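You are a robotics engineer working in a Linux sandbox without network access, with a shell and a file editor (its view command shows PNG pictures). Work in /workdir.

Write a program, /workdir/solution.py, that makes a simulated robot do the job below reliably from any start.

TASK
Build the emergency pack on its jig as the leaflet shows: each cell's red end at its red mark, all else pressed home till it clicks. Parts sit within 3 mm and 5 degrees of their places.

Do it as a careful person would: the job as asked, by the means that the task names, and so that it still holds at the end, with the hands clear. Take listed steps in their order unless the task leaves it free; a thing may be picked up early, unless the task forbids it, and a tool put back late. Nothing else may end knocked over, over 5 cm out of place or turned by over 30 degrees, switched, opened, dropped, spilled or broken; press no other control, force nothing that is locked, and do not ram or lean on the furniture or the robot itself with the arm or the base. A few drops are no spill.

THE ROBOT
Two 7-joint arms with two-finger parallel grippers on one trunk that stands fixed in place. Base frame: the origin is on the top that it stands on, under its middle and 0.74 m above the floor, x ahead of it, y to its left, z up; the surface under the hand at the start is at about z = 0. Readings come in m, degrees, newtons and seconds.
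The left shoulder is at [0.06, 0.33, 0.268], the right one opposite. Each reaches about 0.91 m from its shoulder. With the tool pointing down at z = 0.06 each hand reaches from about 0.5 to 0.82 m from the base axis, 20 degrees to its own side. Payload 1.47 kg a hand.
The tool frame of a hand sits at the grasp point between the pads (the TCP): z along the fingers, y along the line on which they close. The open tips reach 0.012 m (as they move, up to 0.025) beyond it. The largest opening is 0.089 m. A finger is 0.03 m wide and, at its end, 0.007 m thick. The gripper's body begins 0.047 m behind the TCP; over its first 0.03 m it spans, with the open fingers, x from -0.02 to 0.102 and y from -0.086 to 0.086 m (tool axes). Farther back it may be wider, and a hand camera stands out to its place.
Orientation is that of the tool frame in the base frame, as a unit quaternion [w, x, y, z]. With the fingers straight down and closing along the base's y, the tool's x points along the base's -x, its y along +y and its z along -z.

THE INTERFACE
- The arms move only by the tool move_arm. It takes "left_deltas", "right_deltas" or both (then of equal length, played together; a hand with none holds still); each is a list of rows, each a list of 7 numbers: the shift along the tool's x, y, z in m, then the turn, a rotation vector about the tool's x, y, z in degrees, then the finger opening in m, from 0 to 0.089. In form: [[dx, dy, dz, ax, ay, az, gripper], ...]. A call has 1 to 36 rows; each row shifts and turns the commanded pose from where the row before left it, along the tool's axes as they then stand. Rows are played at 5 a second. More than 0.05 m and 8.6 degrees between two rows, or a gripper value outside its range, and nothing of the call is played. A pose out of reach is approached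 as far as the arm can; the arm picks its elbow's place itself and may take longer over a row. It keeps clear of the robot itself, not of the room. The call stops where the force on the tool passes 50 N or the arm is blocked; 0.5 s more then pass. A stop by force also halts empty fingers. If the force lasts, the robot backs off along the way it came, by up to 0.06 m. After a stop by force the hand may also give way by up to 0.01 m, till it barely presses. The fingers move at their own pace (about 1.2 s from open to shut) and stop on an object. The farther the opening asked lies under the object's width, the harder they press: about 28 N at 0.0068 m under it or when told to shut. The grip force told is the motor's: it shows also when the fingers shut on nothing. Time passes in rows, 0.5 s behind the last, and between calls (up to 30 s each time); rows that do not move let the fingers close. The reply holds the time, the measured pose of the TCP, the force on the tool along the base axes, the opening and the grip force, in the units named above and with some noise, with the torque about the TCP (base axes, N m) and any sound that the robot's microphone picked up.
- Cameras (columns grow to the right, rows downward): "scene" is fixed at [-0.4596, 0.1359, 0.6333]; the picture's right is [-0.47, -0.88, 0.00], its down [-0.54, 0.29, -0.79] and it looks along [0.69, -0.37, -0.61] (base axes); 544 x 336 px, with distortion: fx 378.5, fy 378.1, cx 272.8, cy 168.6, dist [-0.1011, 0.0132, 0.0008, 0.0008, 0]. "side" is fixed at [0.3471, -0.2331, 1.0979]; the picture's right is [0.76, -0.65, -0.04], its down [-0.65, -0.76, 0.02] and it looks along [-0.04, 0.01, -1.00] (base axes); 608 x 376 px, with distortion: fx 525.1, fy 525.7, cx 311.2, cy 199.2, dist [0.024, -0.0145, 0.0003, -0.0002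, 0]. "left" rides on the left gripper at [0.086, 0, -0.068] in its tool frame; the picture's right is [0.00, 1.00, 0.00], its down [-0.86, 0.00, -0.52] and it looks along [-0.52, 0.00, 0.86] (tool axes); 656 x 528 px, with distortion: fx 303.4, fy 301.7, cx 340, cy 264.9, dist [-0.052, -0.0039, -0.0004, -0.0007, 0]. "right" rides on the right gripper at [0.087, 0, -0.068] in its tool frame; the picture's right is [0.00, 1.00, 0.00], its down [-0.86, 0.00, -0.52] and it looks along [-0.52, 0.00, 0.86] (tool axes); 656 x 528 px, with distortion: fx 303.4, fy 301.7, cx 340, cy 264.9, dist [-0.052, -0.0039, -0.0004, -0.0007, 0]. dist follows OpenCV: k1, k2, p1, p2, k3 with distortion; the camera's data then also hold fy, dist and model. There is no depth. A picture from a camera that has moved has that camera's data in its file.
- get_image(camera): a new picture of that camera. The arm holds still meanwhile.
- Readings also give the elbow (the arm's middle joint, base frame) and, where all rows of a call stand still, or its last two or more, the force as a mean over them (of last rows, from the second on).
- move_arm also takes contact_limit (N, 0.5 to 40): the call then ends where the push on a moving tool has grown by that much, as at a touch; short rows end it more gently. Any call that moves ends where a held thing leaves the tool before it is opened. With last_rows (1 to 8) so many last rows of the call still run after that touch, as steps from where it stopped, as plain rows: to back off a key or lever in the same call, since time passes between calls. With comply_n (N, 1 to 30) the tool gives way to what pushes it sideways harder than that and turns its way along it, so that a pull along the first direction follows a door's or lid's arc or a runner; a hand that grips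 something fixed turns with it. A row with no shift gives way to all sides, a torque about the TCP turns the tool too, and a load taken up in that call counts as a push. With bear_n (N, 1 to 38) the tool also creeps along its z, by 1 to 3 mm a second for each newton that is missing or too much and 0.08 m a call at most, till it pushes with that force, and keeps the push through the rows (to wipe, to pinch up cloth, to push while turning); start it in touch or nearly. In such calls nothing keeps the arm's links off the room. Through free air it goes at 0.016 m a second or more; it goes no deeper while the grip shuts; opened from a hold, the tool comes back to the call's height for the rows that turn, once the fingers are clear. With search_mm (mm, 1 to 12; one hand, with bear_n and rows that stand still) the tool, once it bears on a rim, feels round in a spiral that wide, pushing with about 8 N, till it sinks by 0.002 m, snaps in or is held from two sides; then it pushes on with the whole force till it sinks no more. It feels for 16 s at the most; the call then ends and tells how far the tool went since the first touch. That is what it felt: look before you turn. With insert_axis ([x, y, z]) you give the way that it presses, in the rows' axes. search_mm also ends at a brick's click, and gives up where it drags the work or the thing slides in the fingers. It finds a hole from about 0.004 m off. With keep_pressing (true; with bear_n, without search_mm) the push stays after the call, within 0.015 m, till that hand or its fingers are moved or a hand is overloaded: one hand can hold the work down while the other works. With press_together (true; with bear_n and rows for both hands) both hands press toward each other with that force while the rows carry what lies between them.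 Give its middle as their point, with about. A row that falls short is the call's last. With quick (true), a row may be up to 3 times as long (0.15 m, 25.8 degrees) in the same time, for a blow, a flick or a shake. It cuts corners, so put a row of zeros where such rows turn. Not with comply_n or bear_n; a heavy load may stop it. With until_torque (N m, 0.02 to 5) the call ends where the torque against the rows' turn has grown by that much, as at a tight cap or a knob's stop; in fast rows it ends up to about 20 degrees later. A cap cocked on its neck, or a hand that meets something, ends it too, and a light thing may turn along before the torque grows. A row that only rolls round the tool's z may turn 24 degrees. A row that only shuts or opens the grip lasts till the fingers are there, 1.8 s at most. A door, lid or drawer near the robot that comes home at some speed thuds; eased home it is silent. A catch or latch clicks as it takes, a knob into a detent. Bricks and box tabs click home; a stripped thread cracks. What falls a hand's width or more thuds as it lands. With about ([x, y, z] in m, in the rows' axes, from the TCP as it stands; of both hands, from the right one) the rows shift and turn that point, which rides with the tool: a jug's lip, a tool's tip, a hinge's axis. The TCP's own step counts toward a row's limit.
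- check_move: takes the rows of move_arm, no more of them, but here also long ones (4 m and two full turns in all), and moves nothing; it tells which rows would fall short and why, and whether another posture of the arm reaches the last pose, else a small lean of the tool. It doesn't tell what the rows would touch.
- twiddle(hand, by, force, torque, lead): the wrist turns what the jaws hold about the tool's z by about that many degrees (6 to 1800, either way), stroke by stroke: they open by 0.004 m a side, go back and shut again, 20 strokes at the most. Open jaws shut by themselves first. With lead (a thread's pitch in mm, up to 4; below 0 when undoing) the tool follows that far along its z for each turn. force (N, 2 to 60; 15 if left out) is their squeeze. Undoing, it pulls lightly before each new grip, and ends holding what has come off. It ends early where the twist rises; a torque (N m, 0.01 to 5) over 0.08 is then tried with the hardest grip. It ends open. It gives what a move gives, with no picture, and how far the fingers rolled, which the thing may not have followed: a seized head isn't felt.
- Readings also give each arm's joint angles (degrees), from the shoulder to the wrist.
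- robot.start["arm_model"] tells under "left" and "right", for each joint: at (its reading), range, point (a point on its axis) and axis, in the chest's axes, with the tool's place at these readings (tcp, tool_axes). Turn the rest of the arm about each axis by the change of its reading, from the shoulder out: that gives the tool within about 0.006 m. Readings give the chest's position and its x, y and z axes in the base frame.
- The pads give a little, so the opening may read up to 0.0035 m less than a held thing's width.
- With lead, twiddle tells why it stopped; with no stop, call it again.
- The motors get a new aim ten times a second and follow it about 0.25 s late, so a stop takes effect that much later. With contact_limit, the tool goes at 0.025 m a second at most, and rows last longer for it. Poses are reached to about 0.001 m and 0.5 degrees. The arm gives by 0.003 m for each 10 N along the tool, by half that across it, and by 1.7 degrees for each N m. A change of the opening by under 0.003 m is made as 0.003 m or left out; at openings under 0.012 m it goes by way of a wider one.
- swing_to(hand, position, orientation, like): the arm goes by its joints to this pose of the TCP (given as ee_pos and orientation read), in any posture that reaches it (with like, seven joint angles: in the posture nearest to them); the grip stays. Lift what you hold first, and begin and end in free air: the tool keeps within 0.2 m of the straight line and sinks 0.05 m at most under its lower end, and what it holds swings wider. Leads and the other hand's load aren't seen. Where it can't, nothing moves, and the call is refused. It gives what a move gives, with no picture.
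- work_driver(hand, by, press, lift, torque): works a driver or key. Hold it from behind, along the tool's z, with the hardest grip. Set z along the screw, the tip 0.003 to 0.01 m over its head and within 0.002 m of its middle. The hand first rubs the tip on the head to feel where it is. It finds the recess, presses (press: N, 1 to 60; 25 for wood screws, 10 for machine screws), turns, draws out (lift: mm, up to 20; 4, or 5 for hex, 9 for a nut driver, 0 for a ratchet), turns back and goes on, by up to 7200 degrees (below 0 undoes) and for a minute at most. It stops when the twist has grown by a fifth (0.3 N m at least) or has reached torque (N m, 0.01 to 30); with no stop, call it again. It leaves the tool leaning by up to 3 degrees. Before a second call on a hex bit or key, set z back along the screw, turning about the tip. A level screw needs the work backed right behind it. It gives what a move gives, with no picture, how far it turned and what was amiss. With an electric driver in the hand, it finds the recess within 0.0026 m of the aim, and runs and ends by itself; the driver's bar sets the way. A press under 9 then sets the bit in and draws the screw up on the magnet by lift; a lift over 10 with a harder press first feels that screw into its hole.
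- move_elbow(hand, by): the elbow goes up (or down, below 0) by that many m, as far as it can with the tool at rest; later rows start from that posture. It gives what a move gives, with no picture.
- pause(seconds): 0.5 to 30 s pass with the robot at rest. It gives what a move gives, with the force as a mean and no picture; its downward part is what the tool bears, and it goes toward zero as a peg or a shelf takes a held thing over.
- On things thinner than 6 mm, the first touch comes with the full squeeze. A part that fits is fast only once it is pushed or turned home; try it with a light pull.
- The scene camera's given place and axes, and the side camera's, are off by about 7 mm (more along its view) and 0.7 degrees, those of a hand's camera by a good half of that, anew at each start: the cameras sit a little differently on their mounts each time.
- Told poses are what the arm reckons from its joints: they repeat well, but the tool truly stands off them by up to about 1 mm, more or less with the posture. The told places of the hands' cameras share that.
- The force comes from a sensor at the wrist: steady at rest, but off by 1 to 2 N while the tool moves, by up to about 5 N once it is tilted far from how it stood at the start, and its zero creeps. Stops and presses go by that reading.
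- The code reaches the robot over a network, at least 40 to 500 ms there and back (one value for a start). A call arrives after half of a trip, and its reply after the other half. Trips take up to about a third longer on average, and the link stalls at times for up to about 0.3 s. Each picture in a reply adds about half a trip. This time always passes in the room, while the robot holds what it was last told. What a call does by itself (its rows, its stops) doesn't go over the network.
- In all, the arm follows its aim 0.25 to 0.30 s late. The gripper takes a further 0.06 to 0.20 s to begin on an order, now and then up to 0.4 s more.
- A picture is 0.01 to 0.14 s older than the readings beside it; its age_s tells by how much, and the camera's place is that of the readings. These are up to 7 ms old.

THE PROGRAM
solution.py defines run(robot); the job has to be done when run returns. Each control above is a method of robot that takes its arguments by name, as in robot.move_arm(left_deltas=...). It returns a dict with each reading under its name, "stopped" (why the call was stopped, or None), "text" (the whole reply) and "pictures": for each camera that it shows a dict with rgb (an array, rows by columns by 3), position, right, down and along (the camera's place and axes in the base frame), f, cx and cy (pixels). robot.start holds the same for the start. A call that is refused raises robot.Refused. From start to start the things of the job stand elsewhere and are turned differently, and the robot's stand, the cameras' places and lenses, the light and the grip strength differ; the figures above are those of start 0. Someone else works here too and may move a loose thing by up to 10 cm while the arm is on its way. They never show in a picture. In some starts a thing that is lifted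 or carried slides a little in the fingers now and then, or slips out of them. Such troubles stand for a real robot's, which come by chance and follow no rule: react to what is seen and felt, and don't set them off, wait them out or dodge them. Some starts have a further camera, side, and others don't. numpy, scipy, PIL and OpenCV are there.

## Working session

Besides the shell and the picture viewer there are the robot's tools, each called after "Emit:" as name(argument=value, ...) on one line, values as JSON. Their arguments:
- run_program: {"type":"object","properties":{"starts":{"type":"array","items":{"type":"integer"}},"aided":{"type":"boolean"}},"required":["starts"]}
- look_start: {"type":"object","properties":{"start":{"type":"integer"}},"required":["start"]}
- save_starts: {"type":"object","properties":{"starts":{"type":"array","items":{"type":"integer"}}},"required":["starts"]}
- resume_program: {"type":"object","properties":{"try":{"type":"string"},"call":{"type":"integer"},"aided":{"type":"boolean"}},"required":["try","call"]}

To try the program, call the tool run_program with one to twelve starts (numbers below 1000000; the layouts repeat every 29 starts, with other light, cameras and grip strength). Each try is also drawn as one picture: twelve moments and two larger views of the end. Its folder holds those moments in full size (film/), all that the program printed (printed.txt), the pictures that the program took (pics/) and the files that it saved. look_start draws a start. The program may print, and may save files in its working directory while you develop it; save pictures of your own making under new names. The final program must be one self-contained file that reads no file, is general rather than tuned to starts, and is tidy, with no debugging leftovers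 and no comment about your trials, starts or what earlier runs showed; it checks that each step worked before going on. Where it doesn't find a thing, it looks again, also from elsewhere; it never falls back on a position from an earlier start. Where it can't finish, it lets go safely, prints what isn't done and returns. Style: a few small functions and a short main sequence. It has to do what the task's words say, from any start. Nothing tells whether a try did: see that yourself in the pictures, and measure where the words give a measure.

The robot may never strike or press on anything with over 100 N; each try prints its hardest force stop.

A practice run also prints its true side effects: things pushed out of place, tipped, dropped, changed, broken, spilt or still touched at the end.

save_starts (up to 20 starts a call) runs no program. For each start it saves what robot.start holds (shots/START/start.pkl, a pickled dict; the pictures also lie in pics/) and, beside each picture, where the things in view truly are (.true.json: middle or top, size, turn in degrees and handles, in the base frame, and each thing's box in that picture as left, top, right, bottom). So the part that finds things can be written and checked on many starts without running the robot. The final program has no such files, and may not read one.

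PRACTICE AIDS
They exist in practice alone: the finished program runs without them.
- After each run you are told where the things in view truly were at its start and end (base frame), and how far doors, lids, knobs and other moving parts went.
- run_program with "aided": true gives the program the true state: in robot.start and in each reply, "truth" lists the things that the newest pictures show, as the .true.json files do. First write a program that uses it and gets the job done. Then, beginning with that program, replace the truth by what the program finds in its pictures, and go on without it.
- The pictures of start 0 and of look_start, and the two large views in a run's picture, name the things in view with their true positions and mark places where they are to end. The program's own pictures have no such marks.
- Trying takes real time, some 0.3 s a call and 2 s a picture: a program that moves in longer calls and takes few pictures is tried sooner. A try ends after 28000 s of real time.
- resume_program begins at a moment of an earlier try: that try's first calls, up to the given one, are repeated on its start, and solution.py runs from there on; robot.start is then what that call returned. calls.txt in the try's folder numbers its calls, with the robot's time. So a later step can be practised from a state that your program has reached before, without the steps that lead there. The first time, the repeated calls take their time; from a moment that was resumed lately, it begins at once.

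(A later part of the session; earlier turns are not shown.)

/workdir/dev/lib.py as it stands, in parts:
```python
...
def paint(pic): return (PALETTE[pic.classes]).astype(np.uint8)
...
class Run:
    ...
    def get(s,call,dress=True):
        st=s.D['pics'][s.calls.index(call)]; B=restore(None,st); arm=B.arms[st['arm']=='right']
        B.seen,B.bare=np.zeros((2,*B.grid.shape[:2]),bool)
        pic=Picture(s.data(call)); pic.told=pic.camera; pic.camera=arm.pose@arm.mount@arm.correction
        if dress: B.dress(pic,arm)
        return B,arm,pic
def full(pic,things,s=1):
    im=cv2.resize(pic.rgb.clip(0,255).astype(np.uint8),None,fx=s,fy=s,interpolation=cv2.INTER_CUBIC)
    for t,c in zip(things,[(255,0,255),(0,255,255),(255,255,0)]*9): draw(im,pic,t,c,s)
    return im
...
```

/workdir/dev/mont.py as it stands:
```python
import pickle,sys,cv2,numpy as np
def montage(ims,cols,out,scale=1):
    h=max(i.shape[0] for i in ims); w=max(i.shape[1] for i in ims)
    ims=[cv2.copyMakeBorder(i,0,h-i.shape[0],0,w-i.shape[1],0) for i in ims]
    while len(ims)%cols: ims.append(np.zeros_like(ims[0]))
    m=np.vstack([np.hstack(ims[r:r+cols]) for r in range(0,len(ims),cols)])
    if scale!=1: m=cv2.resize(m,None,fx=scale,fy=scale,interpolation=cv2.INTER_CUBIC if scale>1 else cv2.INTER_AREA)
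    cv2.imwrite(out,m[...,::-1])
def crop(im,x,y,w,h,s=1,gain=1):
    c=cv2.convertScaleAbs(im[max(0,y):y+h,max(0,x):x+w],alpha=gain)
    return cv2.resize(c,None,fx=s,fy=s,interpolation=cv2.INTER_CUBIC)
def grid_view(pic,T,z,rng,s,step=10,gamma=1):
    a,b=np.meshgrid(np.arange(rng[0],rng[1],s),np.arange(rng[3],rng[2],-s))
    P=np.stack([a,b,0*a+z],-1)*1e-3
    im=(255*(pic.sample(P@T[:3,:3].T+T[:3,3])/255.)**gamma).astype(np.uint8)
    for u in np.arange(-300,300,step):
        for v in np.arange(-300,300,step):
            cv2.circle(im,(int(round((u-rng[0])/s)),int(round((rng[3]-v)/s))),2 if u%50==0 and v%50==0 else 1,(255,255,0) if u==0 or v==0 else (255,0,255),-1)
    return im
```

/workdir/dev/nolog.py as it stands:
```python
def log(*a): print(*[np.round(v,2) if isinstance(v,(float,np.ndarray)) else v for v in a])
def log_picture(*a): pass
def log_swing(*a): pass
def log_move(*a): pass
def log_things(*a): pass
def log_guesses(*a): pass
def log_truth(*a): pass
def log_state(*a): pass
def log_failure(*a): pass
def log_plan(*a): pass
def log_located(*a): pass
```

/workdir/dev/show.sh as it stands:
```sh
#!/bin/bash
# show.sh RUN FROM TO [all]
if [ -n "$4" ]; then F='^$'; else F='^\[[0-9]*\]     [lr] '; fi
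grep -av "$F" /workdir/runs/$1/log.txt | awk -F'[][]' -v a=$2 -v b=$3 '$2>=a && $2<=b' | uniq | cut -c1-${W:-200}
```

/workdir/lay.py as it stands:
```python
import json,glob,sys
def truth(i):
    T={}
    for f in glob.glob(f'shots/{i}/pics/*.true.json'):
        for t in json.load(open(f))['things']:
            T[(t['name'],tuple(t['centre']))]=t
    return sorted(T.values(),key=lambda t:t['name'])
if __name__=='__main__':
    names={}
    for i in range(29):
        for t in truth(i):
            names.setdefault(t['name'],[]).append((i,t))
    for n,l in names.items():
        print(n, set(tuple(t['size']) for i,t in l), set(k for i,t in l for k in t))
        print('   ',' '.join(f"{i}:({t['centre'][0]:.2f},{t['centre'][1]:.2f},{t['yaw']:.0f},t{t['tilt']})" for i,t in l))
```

View /workdir/runs/052_start193/film.png

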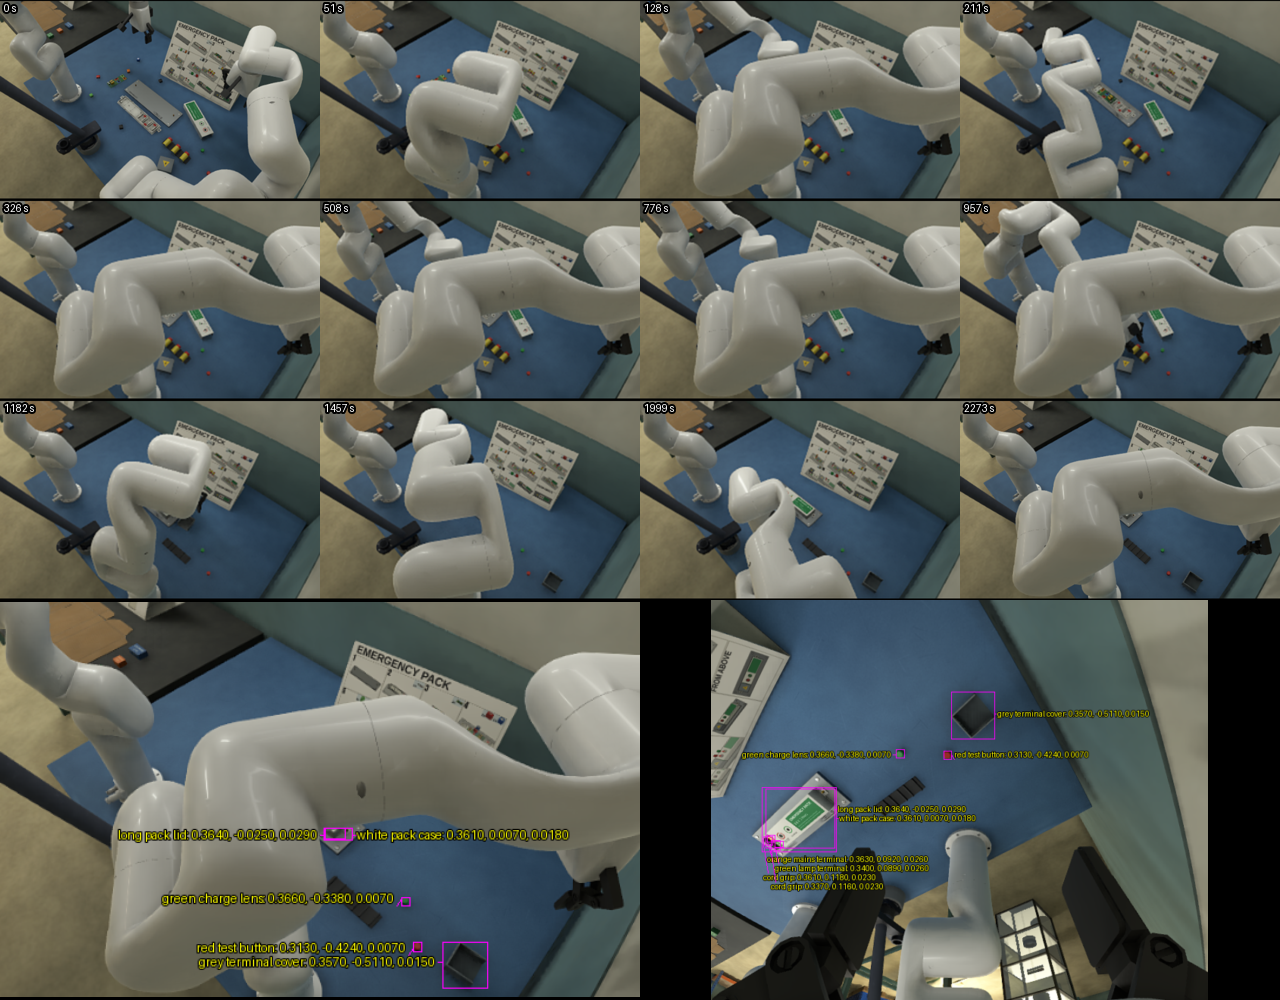

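```bash
cd /workdir && W=220 dev/show.sh 052_start193 636 655 all | grep -v "stray" | cut -c1-220; sed -n 640,660p runs/052_start193/calls.txt | cut -c1-250; ls runs/052_start193/film
```

```text
[636]     r 1 [0. 0. 0.]  z 78.04 e [-0.4 -0.3  0.3] F [-0.5  0.3 -0.2] w 72.3 0.1 
[639] over cover [2.48 0.9 ] 0.53 0.61
[640]     r 1 [ 5.45  1.26 11.18]  z 50.76 e [ 1.1  1.  -0.4] F [-1.3  0.3 -0.4] w 72.3 0.1 
[640] truth grey terminal cover [1.46 1.85 1.42] yaw 132.0 131.44 tilt 180
[641]     r 7 [15.43 -0.   18.39] {'contact_limit': 6} z 27.24 e [ 0.4  1.  -0.4] F [-1.3  0.  -0.7] w 72.3 0.0 
[642]     r 1 [0. 0. 0.]  z 27.44 e [ 0.2  1.2 -0.5] F [-1.4  0.1 -0.4] w 60.4 27.2 
[643]     r 3 [-23.14   0.   -27.58]  z 63.37 e [-0.4  0.4  0.1] F [-1.2  0.2 -1.2] w 60.4 27.7 
[647]     r 9 [-32.4   -0.37   6.24] {'contact_limit': 6} z 52.48 e [ 0.3  0.7 -0.2] F [-0.6 -0.4  0.2] w 60.4 27.0 
[648]     r 8 [-4.92 -0.    0.87] {'contact_limit': 4} z 47.77 e [ 0.5  1.1 -0.7] F [-1.5 -1.   2.6] w 60.4 27.0 
[649]     r 1 [0. 0. 0.]  z 47.77 e [ 0.5  1.1 -0.7] F [-1.  -0.4 -0.2] w 70.3 0.1 
[650]     r 3 [35.45  0.   -6.25]  z 83.1 e [-0.7 -0.6  0.2] F [-0.9 -0.3 -0.1] w 70.3 0.1 
[651]     r 2 [16.65  0.   -2.93] {'contact_limit': 15} z 100.61 e [-0.1 -0.3 -0.1] F [-1.1 -0.7 -0.2] w 70.3 0.1 
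[652]     r 1 [0. 0. 0.]  z 100.31 e [-0.4 -0.4 -0. ] F [-1.1 -0.7 -0.2] w 88.8 0.0 
640 1137.3 s move_arm
641 1139.5 s move_arm
642 1141.5 s move_arm
643 1142.9 s move_arm
644 1145.2 s swing_to
645 1147.7 s swing_to
646 1150.1 s swing_to
647 1152.6 s move_arm
648 1155.0 s move_arm
649 1156.3 s move_arm
650 1157.6 s move_arm
651 1159.0 s move_arm
652 1160.5 s move_arm
653 1162.0 s swing_to
654 1163.9 s swing_to
655 1165.7 s swing_to
656 1165.9 s get_image
657 1169.8 s swing_to
658 1170.0 s get_image
659 1172.9 s swing_to
660 1173.1 s get_image
00_0s.png
01_51s.png
02_128s.png
03_211s.png
04_326s.png
05_508s.png
06_776s.png
07_957s.png
08_1182s.png
09_1457s.png
10_1999s.png
11_2273s.png
```

```bash
cd /workdir && for d in runs/04[1-5]_* runs/052_*; do grep -a -B2 "slipped out" $d/log.txt | grep -av "^--" | cut -c1-130 | sed "s|^|$(basename $d) |"; done | grep -a -v "^$" | awk '{print}' | head -120
```

```text
041_start172 [535]     r 1 [0. 0. 0.]  z 34.94 e [0.3 0.2 0.3] F [-0.8 -0.7 -0.1] w 43.2 27.0 
041_start172 [536]     r 3 [ -9.32   0.   -34.77]  z 71.74 e [ 0.3  0.1 -0.5] F [-0.7 -0.4 -0.6] w 42.3 0.6 
041_start172 [536] FAILURE 1 the cell slipped out of the fingers
041_start172 [610]     l 3 [ -0.   0. -36.]  z 67.68 e [-0.5 -0.6 -0.3] F [ 0.3 -0.2 -1. ] w 58.0 27.0 
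041_start172 [611] SWING left [  4.03  21.71   0.91 -34.68  -0.62  12.3   33.33] stopped (left hand): the held thing left the tool; the command
041_start172 [611] FAILURE 2 the lid slipped out of the fingers
045_start183 [93]     r 3 [ -7.48   0.   -35.21]  z 71.12 e [-0.  -0.2  0. ] F [0.1 0.9 0.1] w 20.0 27.7 
045_start183 [95] SWING right [ 25.23   6.06  -0.54 -10.95  22.09  22.35 153.22] stopped (right hand): the held thing left the tool; the comman
045_start183 [95] FAILURE 1 the board slipped out of the fingers
045_start189 [531]     l 3 [ -0.   0. -36.]  z 72.06 e [-0.   0.3 -0. ] F [ 0.1  0.1 -0.2] w 42.8 27.0 
045_start189 [533] SWING left [  7.76   6.95   3.2  -12.35  -0.86   5.52 -60.66] stopped (left hand): the held thing left the tool; the command
045_start189 [533] FAILURE 1 the cell slipped out of the fingers
045_start189 [749] engaged [-1.02 -0.41  2.21]
045_start189 [750]     r 1 [  0.19  -0.   -15.  ]  z 82.03 e [-2.3 -1.3  2.7] F [-1.2 -1.2 -0.7] w 15.6 3.3 
045_start189 [750] FAILURE 3 the button slipped out of the fingers
045_start190 [107]     l 3 [  0.   0. -36.]  z 69.11 e [-0.5 -0.5 -0.4] F [0.4 0.1 0. ] w 20.0 28.3 
045_start190 [109] SWING left [-24.49 -10.66   9.21   8.12   0.84   2.75  41.3 ] stopped (left hand): the held thing left the tool; the command
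045_start190 [109] FAILURE 1 the board slipped out of the fingers
052_start193 [312]     l 1 [0. 0. 0.]  z 28.88 e [-0.1  0.2 -0. ] F [ 0.  -0.4 -0.3] w 18.8 28.4 
052_start193 [313]     l 3 [ -9.32  -0.   -34.77]  z 64.84 e [-0.8 -0.1  0.2] F [ 0.  -0.5 -0.6] w 0.0 15.8 stopped in row 3 (left hand): the h
052_start193 [313] FAILURE 1 the orange terminal slipped out of the fingers
052_start193 [616]     l 3 [-12.31  -0.   -33.83]  z 70.41 e [ 0.8 -0.5 -0.1] F [-0.7  0.2 -0.2] w 60.4 26.9 
052_start193 [618] SWING left [ -8.93   1.98   1.01 -31.47  27.5   16.58  89.54] stopped (left hand): the held thing left the tool; the command
052_start193 [618] FAILURE 2 the cover slipped out of the fingers
052_start195 [69]     r 1 [0. 0. 0.]  z 32.54 e [0.1 0.1 0.2] F [ 0.2 -0.1  0.2] w 19.9 27.6 
052_start195 [70]     r 3 [ -0.  -0. -36.]  z 68.83 e [ 0.1 -0.5 -0.1] F [ 0.  -0.1 -0.1] w 0.0 14.6 stopped in row 3 (right hand): the held th
052_start195 [70] FAILURE 1 the board slipped out of the fingers
052_start195 [407]     l 1 [0. 0. 0.]  z 33.29 e [ 0.   0.3 -0.1] F [-0.4 -0.7  0.8] w 42.8 27.8 
052_start195 [408]     l 3 [ 18.     0.   -31.18]  z 68.78 e [-0.8 -0.1  0.1] F [-0.4 -0.8  0.2] w 42.8 27.5 
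052_start195 [409] FAILURE 2 the cell slipped out of the fingers
052_start196 [102]     l 1 [0. 0. 0.]  z 32.47 e [-0.3  0.4  0.2] F [ 0.3 -0.5  0.6] w 20.0 27.6 
052_start196 [103]     l 3 [ -0.  -0. -36.]  z 68.37 e [-0.6  0.3  0.3] F [-0.1 -0.4  0.2] w 0.0 17.9 stopped in row 3 (left hand): the held th
052_start196 [103] FAILURE 1 the board slipped out of the fingers
052_start196 [120]     l 1 [0. 0. 0.]  z 32.67 e [-0.6  0.2  0. ] F [ 0.2 -0.4  0.7] w 20.0 28.1 
052_start196 [121]     l 3 [ -0.  -0. -36.]  z 68.97 e [-0.3 -0.1 -0.3] F [ 0.4 -0.6 -0.2] w 20.0 28.1 
052_start196 [122] FAILURE 2 the board slipped out of the fingers
052_start199 [129]     l 3 [ -9.32  -0.   -34.77]  z 64.58 e [ 0.1 -0.3  0.3] F [ 0.1  0.4 -0.1] w 18.8 28.4 
052_start199 [132] SWING left [ 4.45 -8.48  0.03  8.09 -1.26 -5.71  7.72] stopped (left hand): the held thing left the tool; the commanded pose
052_start199 [132] FAILURE 1 the fuse slipped out of the fingers
052_start199 [430] REFUSED it found no way there; nothing moved [-57.9 -42.1  14.1 163.4  17.4  44.  158.7] [ -46.08   56.47   13.14   74.6    
052_start199 [432] SWING left [-1.12 -0.37  1.66  0.8  -0.96 -1.05  1.12] stopped (left hand): the held thing left the tool; the commanded pose
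052_start199 [432] FAILURE 2 the cord grip slipped out of the fingers
052_start199 [666]     l 3 [ -0.  -0. -36.]  z 64.91 e [0.5 0.4 0.2] F [-0.5  1.7 -0.8] w 16.0 27.7 
052_start199 [668] SWING left [   8.08   32.64    1.8   -55.48   -0.58   22.84 -231.2 ] stopped (left hand): the held thing left the tool; the 
052_start199 [668] FAILURE 3 the button slipped out of the fingersgrep: runs/043_start181/log.txt: No such file or directory
grep: runs/043_start183/log.txt: No such file or directory
```

```bash
cd /workdir && ./r <<'E'
from lib import *
R=Run(52,193)
print([c for c in R.calls if 615<c<800])
ims=[]
for c in (670,772,788,790,793):
    if c in R.calls:
        B,arm,pic=R.get(c); ims+= [full(pic,[])]
        if c==793: ims+=[paint(pic)]
montage(ims,3,'/workdir/view/a.png')
E
```

```text
[621, 623, 625, 631, 633, 635, 639, 656, 658, 660, 662, 664, 666, 670, 674, 676, 679, 681, 683, 687, 689, 691, 694, 697, 701, 703, 707, 713, 717, 720, 724, 726, 728, 730, 732, 738, 742, 759, 761, 763, 765, 767, 769, 772, 789, 791, 793, 795, 797, 799]
```

View /workdir/view/a.png

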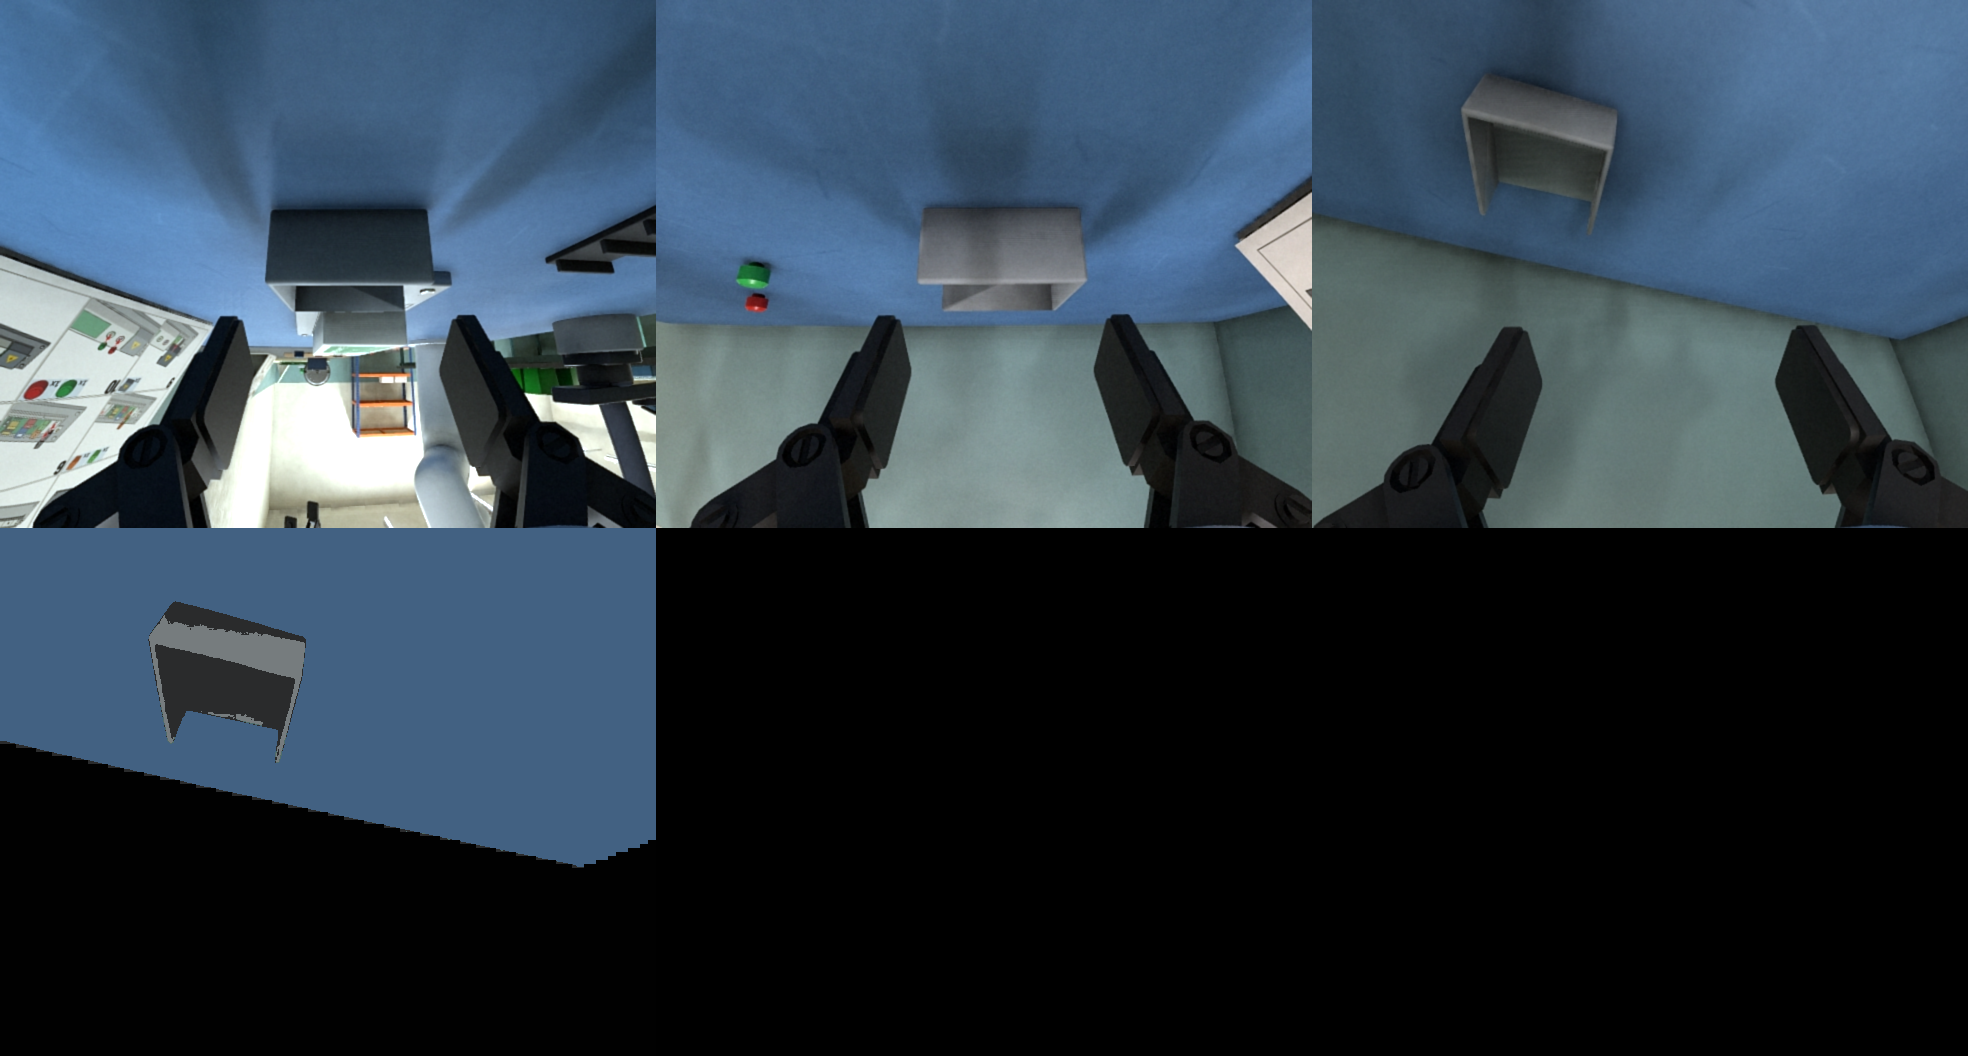

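```bash
cd /workdir && W=200 dev/show.sh 052_start195 398 470 all | grep -v "stray" | cut -c1-200 | head -70; sed -n 405,412p runs/052_start195/calls.txt
```

```text
[400] things cell(775,-40,0.91) cell(727,-42,0.78) cell(679,-44,0.69)
[400] plan cell seat left 1.0 at [775.05 -39.72  14.95] pitch 30.0 
[402]     l 1 [0. 0. 0.]  z 77.32 e [-0.6 -0.  -0.3] F [-0.6 -0.5  0.4] w 54.7 0.0 
[404] over cell [0.26 0.13] 0.68 0.55
[405]     l 1 [-5.46 -0.58 10.57]  z 58.19 e [ 0.9  0.5 -0.6] F [-0.8 -0.8  0.6] w 54.7 0.0 
[405] truth yellow cell [-0.24  0.56  0.05] yaw 2.0 2.61 tilt 9
[406]     l 6 [-12.     0.    20.78] {'contact_limit': 6} z 33.09 e [-0.1  0.1  0.1] F [-0.6 -0.8  0.7] w 54.7 0.0 
[407]     l 1 [0. 0. 0.]  z 33.29 e [ 0.   0.3 -0.1] F [-0.4 -0.7  0.8] w 42.8 27.8 
[408]     l 3 [ 18.     0.   -31.18]  z 68.78 e [-0.8 -0.1  0.1] F [-0.4 -0.8  0.2] w 42.8 27.5 
[409] FAILURE 2 the cell slipped out of the fingers
[410]     l 1 [0. 0. 0.]  z 118.48 e [-0.3 -0.2  0.4] F [-0.3 -0.7  0.6] w 88.7 0.1 
[417] located cell [678.9  -43.38  15.28] from seat [ 176.03 -110.16   -9.92] [0.26 0.   0.12] 1.12 False
[417] truth yellow cell [ 0.1   0.38 -0.28] yaw 2.0 2.61 tilt 9
[423] located cell [678.78 -43.27  14.98] from seat [ 175.93 -110.14  -10.22] [-0.17  0.   -0.06] 1.27 False
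[423] truth yellow cell [0.22 0.27 0.02] yaw 2.0 2.43 tilt 9
[423] plan cell move right 1.13 at [678.78 -43.27  14.98] pitch 40.0 [504.8  -75.75   0.01]
[424]     r 1 [0. 0. 0.]  z 95.12 e [-0.1 -0.2 -0.2] F [-0.7  0.5  0. ] w 45.6 0.0 
[427] over cell [0.71 0.3 ] 0.85 0.81
[428]     r 1 [-6.74 -0.03  8.9 ]  z 64.26 e [ 0.2 -0.   0.2] F [-0.7  0.7 -0.7] w 45.6 0.1 
[428] truth yellow cell [ 0.61 -0.32  0.02] yaw 2.0 2.73 tilt 9
[429]     r 7 [-15.43  -0.    18.39] {'contact_limit': 6} z 39.97 e [-0.   0.3  0.4] F [-1.1  0.7 -0.6] w 45.6 0.0 
[430]     r 1 [0. 0. 0.]  z 42.27 e [ 1.3  2.  -1.4] F [1.5 0.2 2. ] w 23.9 28.1 
[431]     r 3 [ 23.14   0.   -27.58]  z 76.16 e [-0.1 -0.3  0.1] F [-0.6  0.6 -1.1] w 23.6 28.0 
[432] REFUSED it found no way there; nothing moved [ 16.9  23.8  -2.5  80.6  41.1  60.  -76.5] [ 41.42  18.82   0.58 126.05 -64.35  43.48 125.85]
[435]     r 9 [-20.55  -0.15  25.11] {'contact_limit': 6} z 41.04 e [-0.5  0.1  0.6] F [ 0.1  0.3 -0.3] w 23.2 27.5 
[436]     r 8 [-3.21 -0.02  3.83] {'contact_limit': 4} z 38.24 e [ 0.8 -0.5 -1.2] F [0.2 0.4 0.6] w 23.2 28.1 stopped in row 8 (right hand): touch
[437]     r 1 [0. 0. 0.]  z 38.14 e [-0.1 -0.   0.1] F [0.3 0.4 0.1] w 33.3 0.1 
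[438]     r 3 [ 23.08  -0.   -27.63]  z 74.04 e [-0.2  0.6 -0.1] F [0.1 0.4 0.4] w 33.3 0.1 
[439]     r 2 [ 16.65  -0.   -19.92] {'contact_limit': 15} z 100.04 e [0.  0.5 0.1] F [0.3 0.5 0.2] w 33.3 0.1 
[440]     r 1 [0. 0. 0.]  z 100.04 e [0.  0.5 0.1] F [0.  0.5 0.1] w 88.7 0.0 
[443] things cell(504,-77,0.93)
[443] plan cell seat right 0.58 at [504.25 -77.1   11.45] pitch -0.0 
[445]     r 1 [0. 0. 0.]  z 94.58 e [ 0.1 -0.2  0.7] F [0.2 0.  0. ] w 54.7 0.1 
[448] over cell [0.92 0.06] 0.92 0.97
[449]     r 1 [ 1.11  0.18 11.42]  z 56.42 e [-0.2 -0.3  0.1] F [ 0.2 -0.1  0.1] w 54.7 0.1 
[449] truth yellow cell [ 0.52 -1.8   0.55] yaw -114.0 -113.69 tilt 19
[450]     r 6 [ 0.  0. 24.] {'contact_limit': 6} z 32.13 e [ 0.2 -0.2  0.4] F [ 0.2 -0.2 -0.1] w 54.7 0.1 
[451]     r 1 [0. 0. 0.]  z 32.43 e [ 0.3 -0.2  0.1] F [ 0.2 -0.2  0.1] w 42.8 28.0 
[452]     r 3 [ -0.  -0. -36.]  z 68.92 e [-0.3 -0.3 -0.4] F [ 0.3 -0.3 -0.6] w 42.8 27.1 
[455] hold [-0.3  -0.69  0.32] [ 0.   -0.    0.11] 0.64
[455] parent [-0.07  0.04 -0.16 -0.01 -0.06  0.03  0.    0.    0.    0.    0.    0.  ] 0.98
[456]     r 1 [ 0.09  0.73 -0.85]  z 85.54 e [-0.1 -0.1 -0.1] F [ 0.2 -0.2 -0.5] w 42.8 27.7 
[457]     r 6 [-0.04  0.06 23.1 ] {'contact_limit': 5} z 63.15 e [-0.2 -0.3 -0.8] F [ 0.5  0.  -0.2] w 42.8 28.1 
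[457] aim [ -0.19  -0.32 -16.78] [-0.08  0.37 -0.09]
[458]     r 19 [-0.03  0.04 18.  ] {'contact_limit': 3} z 49.65 e [-0.1 -0.2 -5.3] F [ 0.3 -0.2  0.3] w 42.8 27.7 stopped in row 17 (right hand): touch
[458] touch [-0.1  -0.18 -3.29]
[459]     r 8 [-0.   0.   0.4] {'bear_n': 18} z 46.35 e [0.  1.1 2.9] F [-2.  -2.  16.8] w 42.8 27.9 
[459] home [-0.05  0.93  0.01] [-0.07 -0.32 -0.1 ]
[460]     r 8 [0.  0.  0.4] {'bear_n': 2} z 46.55 e [ 1.4 -1.1 -0.6] F [1.2 1.2 2.6] w 42.8 27.7 
[461] hold [-0.06  0.02  0.13] [ 0.    0.   -0.19] 0.66
[461] engaged [-1.42 -0.14  0.15]
[462]     r 1 [0. 0. 0.]  z 44.16 e [ 0.8 -1.5  2.4] F [ 0.4 -0.2  0. ] w 52.8 0.0 
[463]     r 1 [-2.11  2.61 -3.2 ]  z 47.75 e [-0.4  0.7 -0.4] F [ 0.2 -0.3 -0.1] w 52.8 0.1 
[464]     r 3 [ -0.14  -0.   -36.  ]  z 84.14 e [ 0.1  0.2 -0.8] F [ 0.3 -0.3 -0.3] w 52.8 0.0 
[465] sits [-1.58 -0.38 -0.43  0.11 -0.2  -0.07] [ 0.22  0.08  0.53 -1.1  -0.13 -0.74] 0.96
[465] truth yellow cell [-0.25 -0.1  -0.2 ] yaw 2.0 2.48 tilt 18
[465] STATE 9 cell t 757.9 cpu 53.86
[466]     r 2 [ -0.06   0.   -15.99] {'contact_limit': 15} z 99.94 e [ 0.1  1.2 -0.6] F [ 0.2 -0.2  0.1] w 52.8 0.1 
[467]     r 1 [0. 0. 0.]  z 99.74 e [ 0.1  1.2 -0.4] F [ 0.2 -0.4  0. ] w 88.7 0.1 
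[469] things cell(727,-41,0.87)
[469] plan cell seat right 0.63 at [726.78 -41.23  14.95] pitch 15.0 
[470]     r 1 [0. 0. 0.]  z 62.93 e [ 0.4  0.7 -0.1] F [ 0.  -0.1  0. ] w 54.7 0.1 
405 651.3 s move_arm
406 653.1 s move_arm
407 654.9 s move_arm
408 656.3 s move_arm
409 657.3 s swing_to
410 659.2 s move_arm
411 660.7 s swing_to
412 660.8 s get_image
```

View /workdir/runs/052_start195/film.png

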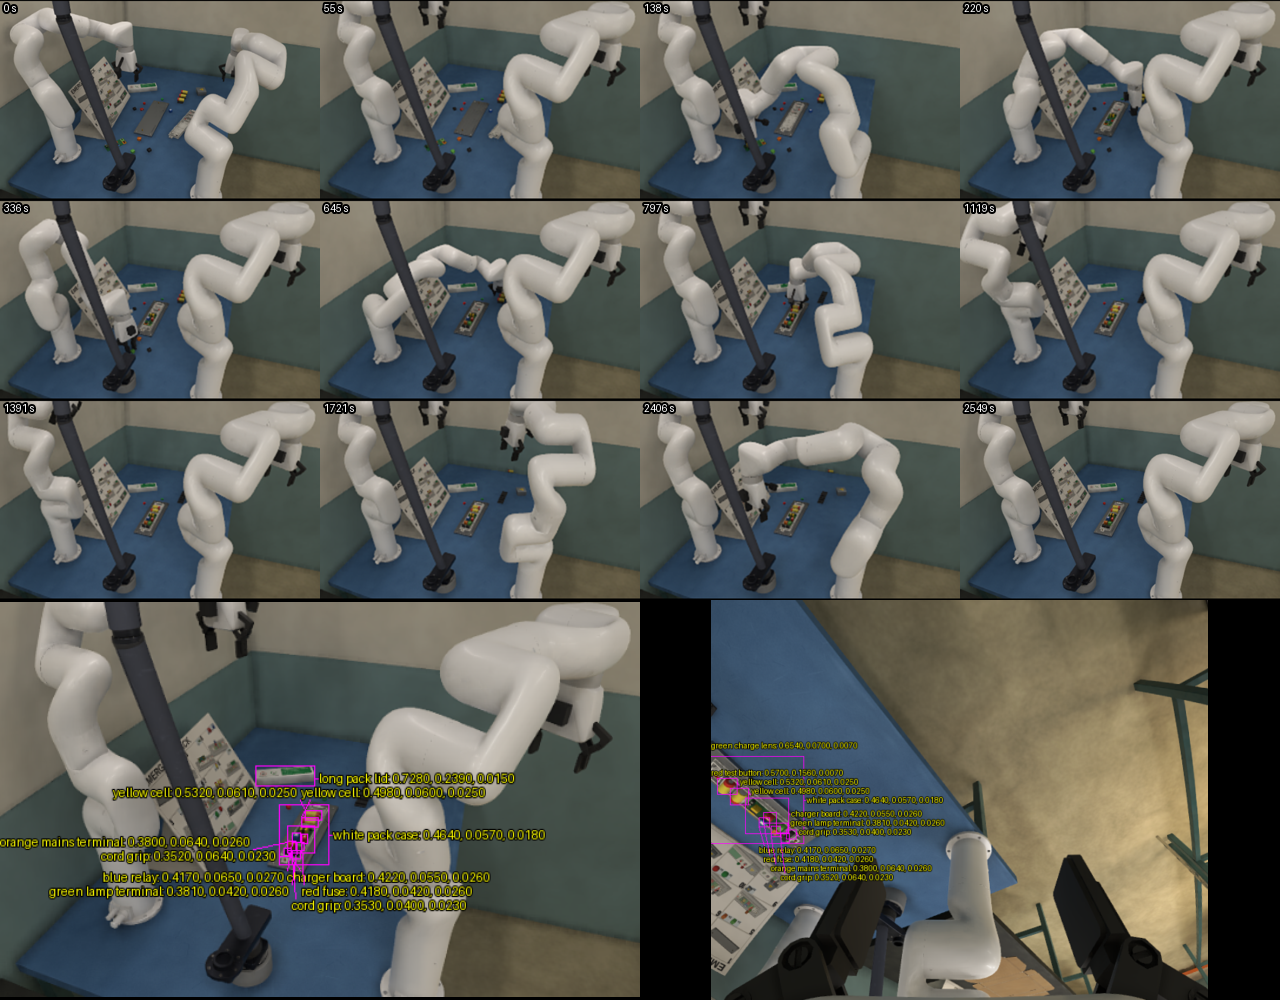

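```bash
cd /workdir && ./r <<'E'
from lib import *
rows=[]
for st in (193,195):
    R=Run(52,st)
    T={int(l.split()[0]):(float(l.split()[1]),l.split()[3]) for l in open(R.dir+'/calls.txt') if l[0].isdigit()}
    P=R.D['pics']
    g=[k for k in T if T[k][1]=='get_image']
    print(len(g),len(P))
    for (a,ca),(b,cb) in zip(zip(P,g),zip(P[1:],g[1:])):
        if cb-ca==2 and a['arm']==b['arm'] and T[ca+1][1]=='swing_to':
            i=a['arm']=='right'; dq=np.degrees(b['arms'][i]['q']-a['arms'][i]['q'])
            rows.append((abs(dq).max(),abs(dq).argmax(),np.linalg.norm(b['arms'][i]['pose'][:3,3]-a['arms'][i]['pose'][:3,3]),T[ca+1][0]-T[ca][0]))
for r in sorted(rows)[::4]: print(np.round(r,2))
E
head -12 runs/052_start195/calls.txt
```

```text
269 269
222 222
[9.  6.  0.  2.1]
[13.4   3.    0.16  2.4 ]
[19.5   5.    0.15  2.5 ]
[22.3   0.    0.14 31.  ]
[26.8   6.    0.01  1.8 ]
[36.5   4.    0.17  5.  ]
[37.4   1.    0.23  2.  ]
[40.2  6.   0.3  2.9]
[45.1   6.    0.01  2.9 ]
[46.1   0.    0.41  2.2 ]
[48.8   5.    0.27 31.8 ]
[50.9  6.   0.   2.1]
[53.    3.    0.51  3.2 ]
[54.5   3.    0.06  2.1 ]
[57.1  1.   0.3  2.2]
[59.2   6.    0.27 32.  ]
[62.4   6.    0.56  2.3 ]
[63.8   6.    0.13  2.5 ]
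[65.1   0.    0.33  2.5 ]
[66.6   6.    0.02  2.4 ]
[70.7   6.    0.11  6.2 ]
[73.8   6.    0.01  2.7 ]
[79.3   1.    0.38  3.7 ]
[81.7  3.   0.5  3.6]
[86.2   1.    0.43  2.9 ]
[91.5   1.    0.46  3.2 ]
[95.5   6.    0.03  3.2 ]
[98.9   3.    0.46  3.4 ]
[101.6    1.     0.54   4.  ]
[113.6    6.     0.01   3.6 ]
[121.3   1.    0.6   3.8]
[128.8    6.     0.06   3.8 ]
[137.7    6.     0.03   3.8 ]
[143.3   6.    0.1   3.9]
[161.8    6.     0.02   4.6 ]
[201.2    6.     0.01   5.2 ]
1 5.1 s swing_to
2 9.0 s swing_to
3 11.3 s swing_to
4 11.4 s get_image
5 13.7 s swing_to
6 13.8 s get_image
7 18.5 s swing_to
8 18.6 s get_image
9 21.2 s swing_to
10 21.2 s get_image
11 23.3 s swing_to
12 23.4 s get_image
```

```bash
cd /workdir && W=150 dev/show.sh 045_start189 524 575 | grep -v "stray" | head -30; W=150 dev/show.sh 041_start172 528 560 | grep -v "stray" | head -20; cat dev/turntest.py dev/x_upset.py
```

```text
[527] over cell [0.1  0.17] 0.76 0.62
[528] truth yellow cell [ 0.27 -0.86  0.05] yaw -95.0 -95.21 tilt 9
[533] SWING left [  7.76   6.95   3.2  -12.35  -0.86   5.52 -60.66] stopped (left hand): the held thing left the tool; the commanded pose is now the m
[533] FAILURE 1 the cell slipped out of the fingers
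[540] located cell [324.17 -79.09  11.28] from seat [-123.45   23.79  -13.92] [ -0.18   0.18 -89.51] 1.26 False
[540] truth yellow cell [-0.17  0.09  0.72] yaw -5.0 -4.78 tilt 25
[542] things cell(324,-79,0.85)
[542] plan cell seat left 1.48 at [324.14 -79.38  11.45] pitch -0.0 
[546] over cell [0.52 0.19] 0.96 0.97
[547] truth yellow cell [0.38 0.4  0.55] yaw -5.0 -4.72 tilt 25
[553] hold [-0.27 -0.49  0.13] [-0. -0.  0.] 0.73
[553] parent [ 0.12  0.07 -0.6  -0.02  0.13  0.07  0.    0.    0.    0.    0.    0.  ] 0.97
[555] aim [ -0.21   0.56 -15.6 ] [-0.24  0.09  0.25]
[556] touch [-0.15  0.23 -2.71]
[557] home [ 0.46 -0.83 -0.91] [0.09 0.23 0.09]
[559] hold [-0.51 -0.04 -0.81] [0.   0.   0.15] 0.54
[559] engaged [-0.54  1.75  1.7 ]
[566] top touch [-0.23 -0.65 -1.71]
[568] top height 1.61
[571] STATE 10 cell t 925.9 cpu 68.44
[574] things cell(236,-90,0.87)
[574] plan cell seat left 0.0 at [236.28 -89.78  14.95] pitch -0.0 
[528] things cell(254,-205,0.82) cell(255,-252,0.79)
[528] plan cell seat right 0.54 at [ 254.49 -204.61   14.95] pitch -15.0 
[532] over cell [0.78 0.74] 0.86 [0.86]
[533] truth yellow cell [0.81 0.32 0.05] yaw -90.0 -90.28 tilt 9
[536] FAILURE 1 the cell slipped out of the fingers
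[546] located cell [ 277.06 -207.96   14.74] from seat [-192.5    90.66  -10.24] [ -1.46 -16.16 168.96] 1.19 False
[546] truth yellow cell [ 0.94 -0.04  0.26] yaw -85.0 -99.85 tilt 59
[546] plan cell seat left 0.53 at [ 277.06 -207.96   14.74] pitch -0.0 
[550] over cell [1.07 2.99] 0.58 [0.95]
[551] truth yellow cell [ 0.65 -0.94  0.26] yaw -85.0 -102.84 tilt 59
[557] hold [-0.34 -0.22 -0.21] [ 0.    0.   -0.23] 0.62
[557] parent [ 0.19  0.1  -0.47 -0.01  0.05 -0.13  0.    0.    0.    0.    0.    0.  ] 0.72
[559] aim [ -0.01  -0.63 -15.39] [0.2  0.07 0.12]
[560] touch [ 0.49 -0.72 -2.6 ]
from lib import *
import lib; lib.log=lambda *a:None
for i in map(int,sys.argv[1:]):
  for n,kind in ((0,CASE),(1,BOARD),(11,LID),(12,COVER)):
    for u,rest in enumerate(resting(kind.shape,*UPSETS[kind])):
        B=true_bench(i); rng=np.random.default_rng(i+u)
        for st in STEPS[:n]:
            t=next(t for t in B.loose if t.kind is st.kind); B.loose.remove(t); B.bare|=B.footprint(t); B.seated.append(Thing(st.kind,B.seat(st)))
        t=next(t for t in B.loose if t.kind is kind); B.bare|=B.footprint(t)
        t.pose=shift(*t.middle[:2])@turn(z=heading(t.pose[:,0]))@rest; t.stray=True; t0=time.time()
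        try:
            p=choose_plan(B,t,B.seat(STEPS[n]))
            if p.purpose=='move': t.pose=p.goal; print('moved',end=' '); p=choose_plan(B,t,B.seat(STEPS[n]))
            tool=p.pose@p.grasp; a=p.arm
            msg=f'{p.purpose} {a.name} cost {p.cost:.1f} w {p.width:.3f} take {np.degrees(np.arcsin(tool[2,0])):.0f} tilt {np.degrees(np.arccos(.9999*p.goal[2,2])):.0f} put {np.degrees(np.arcsin((p.goal@p.grasp)[2,:2])).round()} z {(p.goal@p.grasp)[2,3]:.3f} grasp {p.grasp[:3,3].round(3)}'
            a.opening=p.width+SLACK; hover(a,tool,LIFT); a.load,a.held,a.holding=t,inverse(p.grasp),(0,-1); B.loose.remove(t); hover(a,p.goal@p.grasp,LIFT)
        except Trouble as e: msg='TROUBLE '+str(e)
        print(i,kind.name,u,msg,f'{time.time()-t0:.0f}s',flush=True)
PENDING = {CASE: [0], BOARD: [0, 1], LID: [1, 0], COVER: [1, 0, 3]}
_choose_plan, _seating_plans = choose_plan, seating_plans


def seating_plans(bench, thing, seat):
    return _seating_plans(bench, thing, seat) if thing.kind in KINDS else [Plan('seat', 0, None, None, None, 0, None)]


def choose_plan(bench, thing, seat):
    kind = thing.kind
    if thing.upright and PENDING.get(kind):
        U = UPSETS[kind][PENDING[kind][0]]
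        names = list(COLOURS)
        fake = Kind(kind.name, names[kind.mark], [(names[c], moved(U, h.points) / MM) for c, h in zip(kind.shape.colours, kind.shape.hulls)])
        UPSETS[fake] = []
        other = Thing(fake, thing.pose @ inverse(U))
        bench.loose.remove(thing); bench.loose.append(other)
        plans = [with_goal(bench, other, seat, p, np.inf) for p in next_plans(bench, other, seat)[:2]]
        plans = [p for p in plans if p]
        if plans:
            plan = plans[0]
            log('UPSET', kind.name, PENDING[kind].pop(0), np.degrees(np.arccos(.999 * plan.goal[2, 2])))
            try:
                take(bench, other, plan); put(bench, plan.arm, plan.goal)
            except Trouble as e:
                log("UPSET FAILED", e); clear_hands(bench)
            bench.loose.remove(other); thing.pose, thing.stray = other.pose @ U, True; bench.loose.append(thing)
            bench.failures = -1
            raise Trouble('upset for practice')
        log('NO UPSET', kind.name, PENDING[kind].pop(0))
        bench.loose.remove(other); bench.loose.append(thing)
    return _choose_plan(bench, thing, seat)
```

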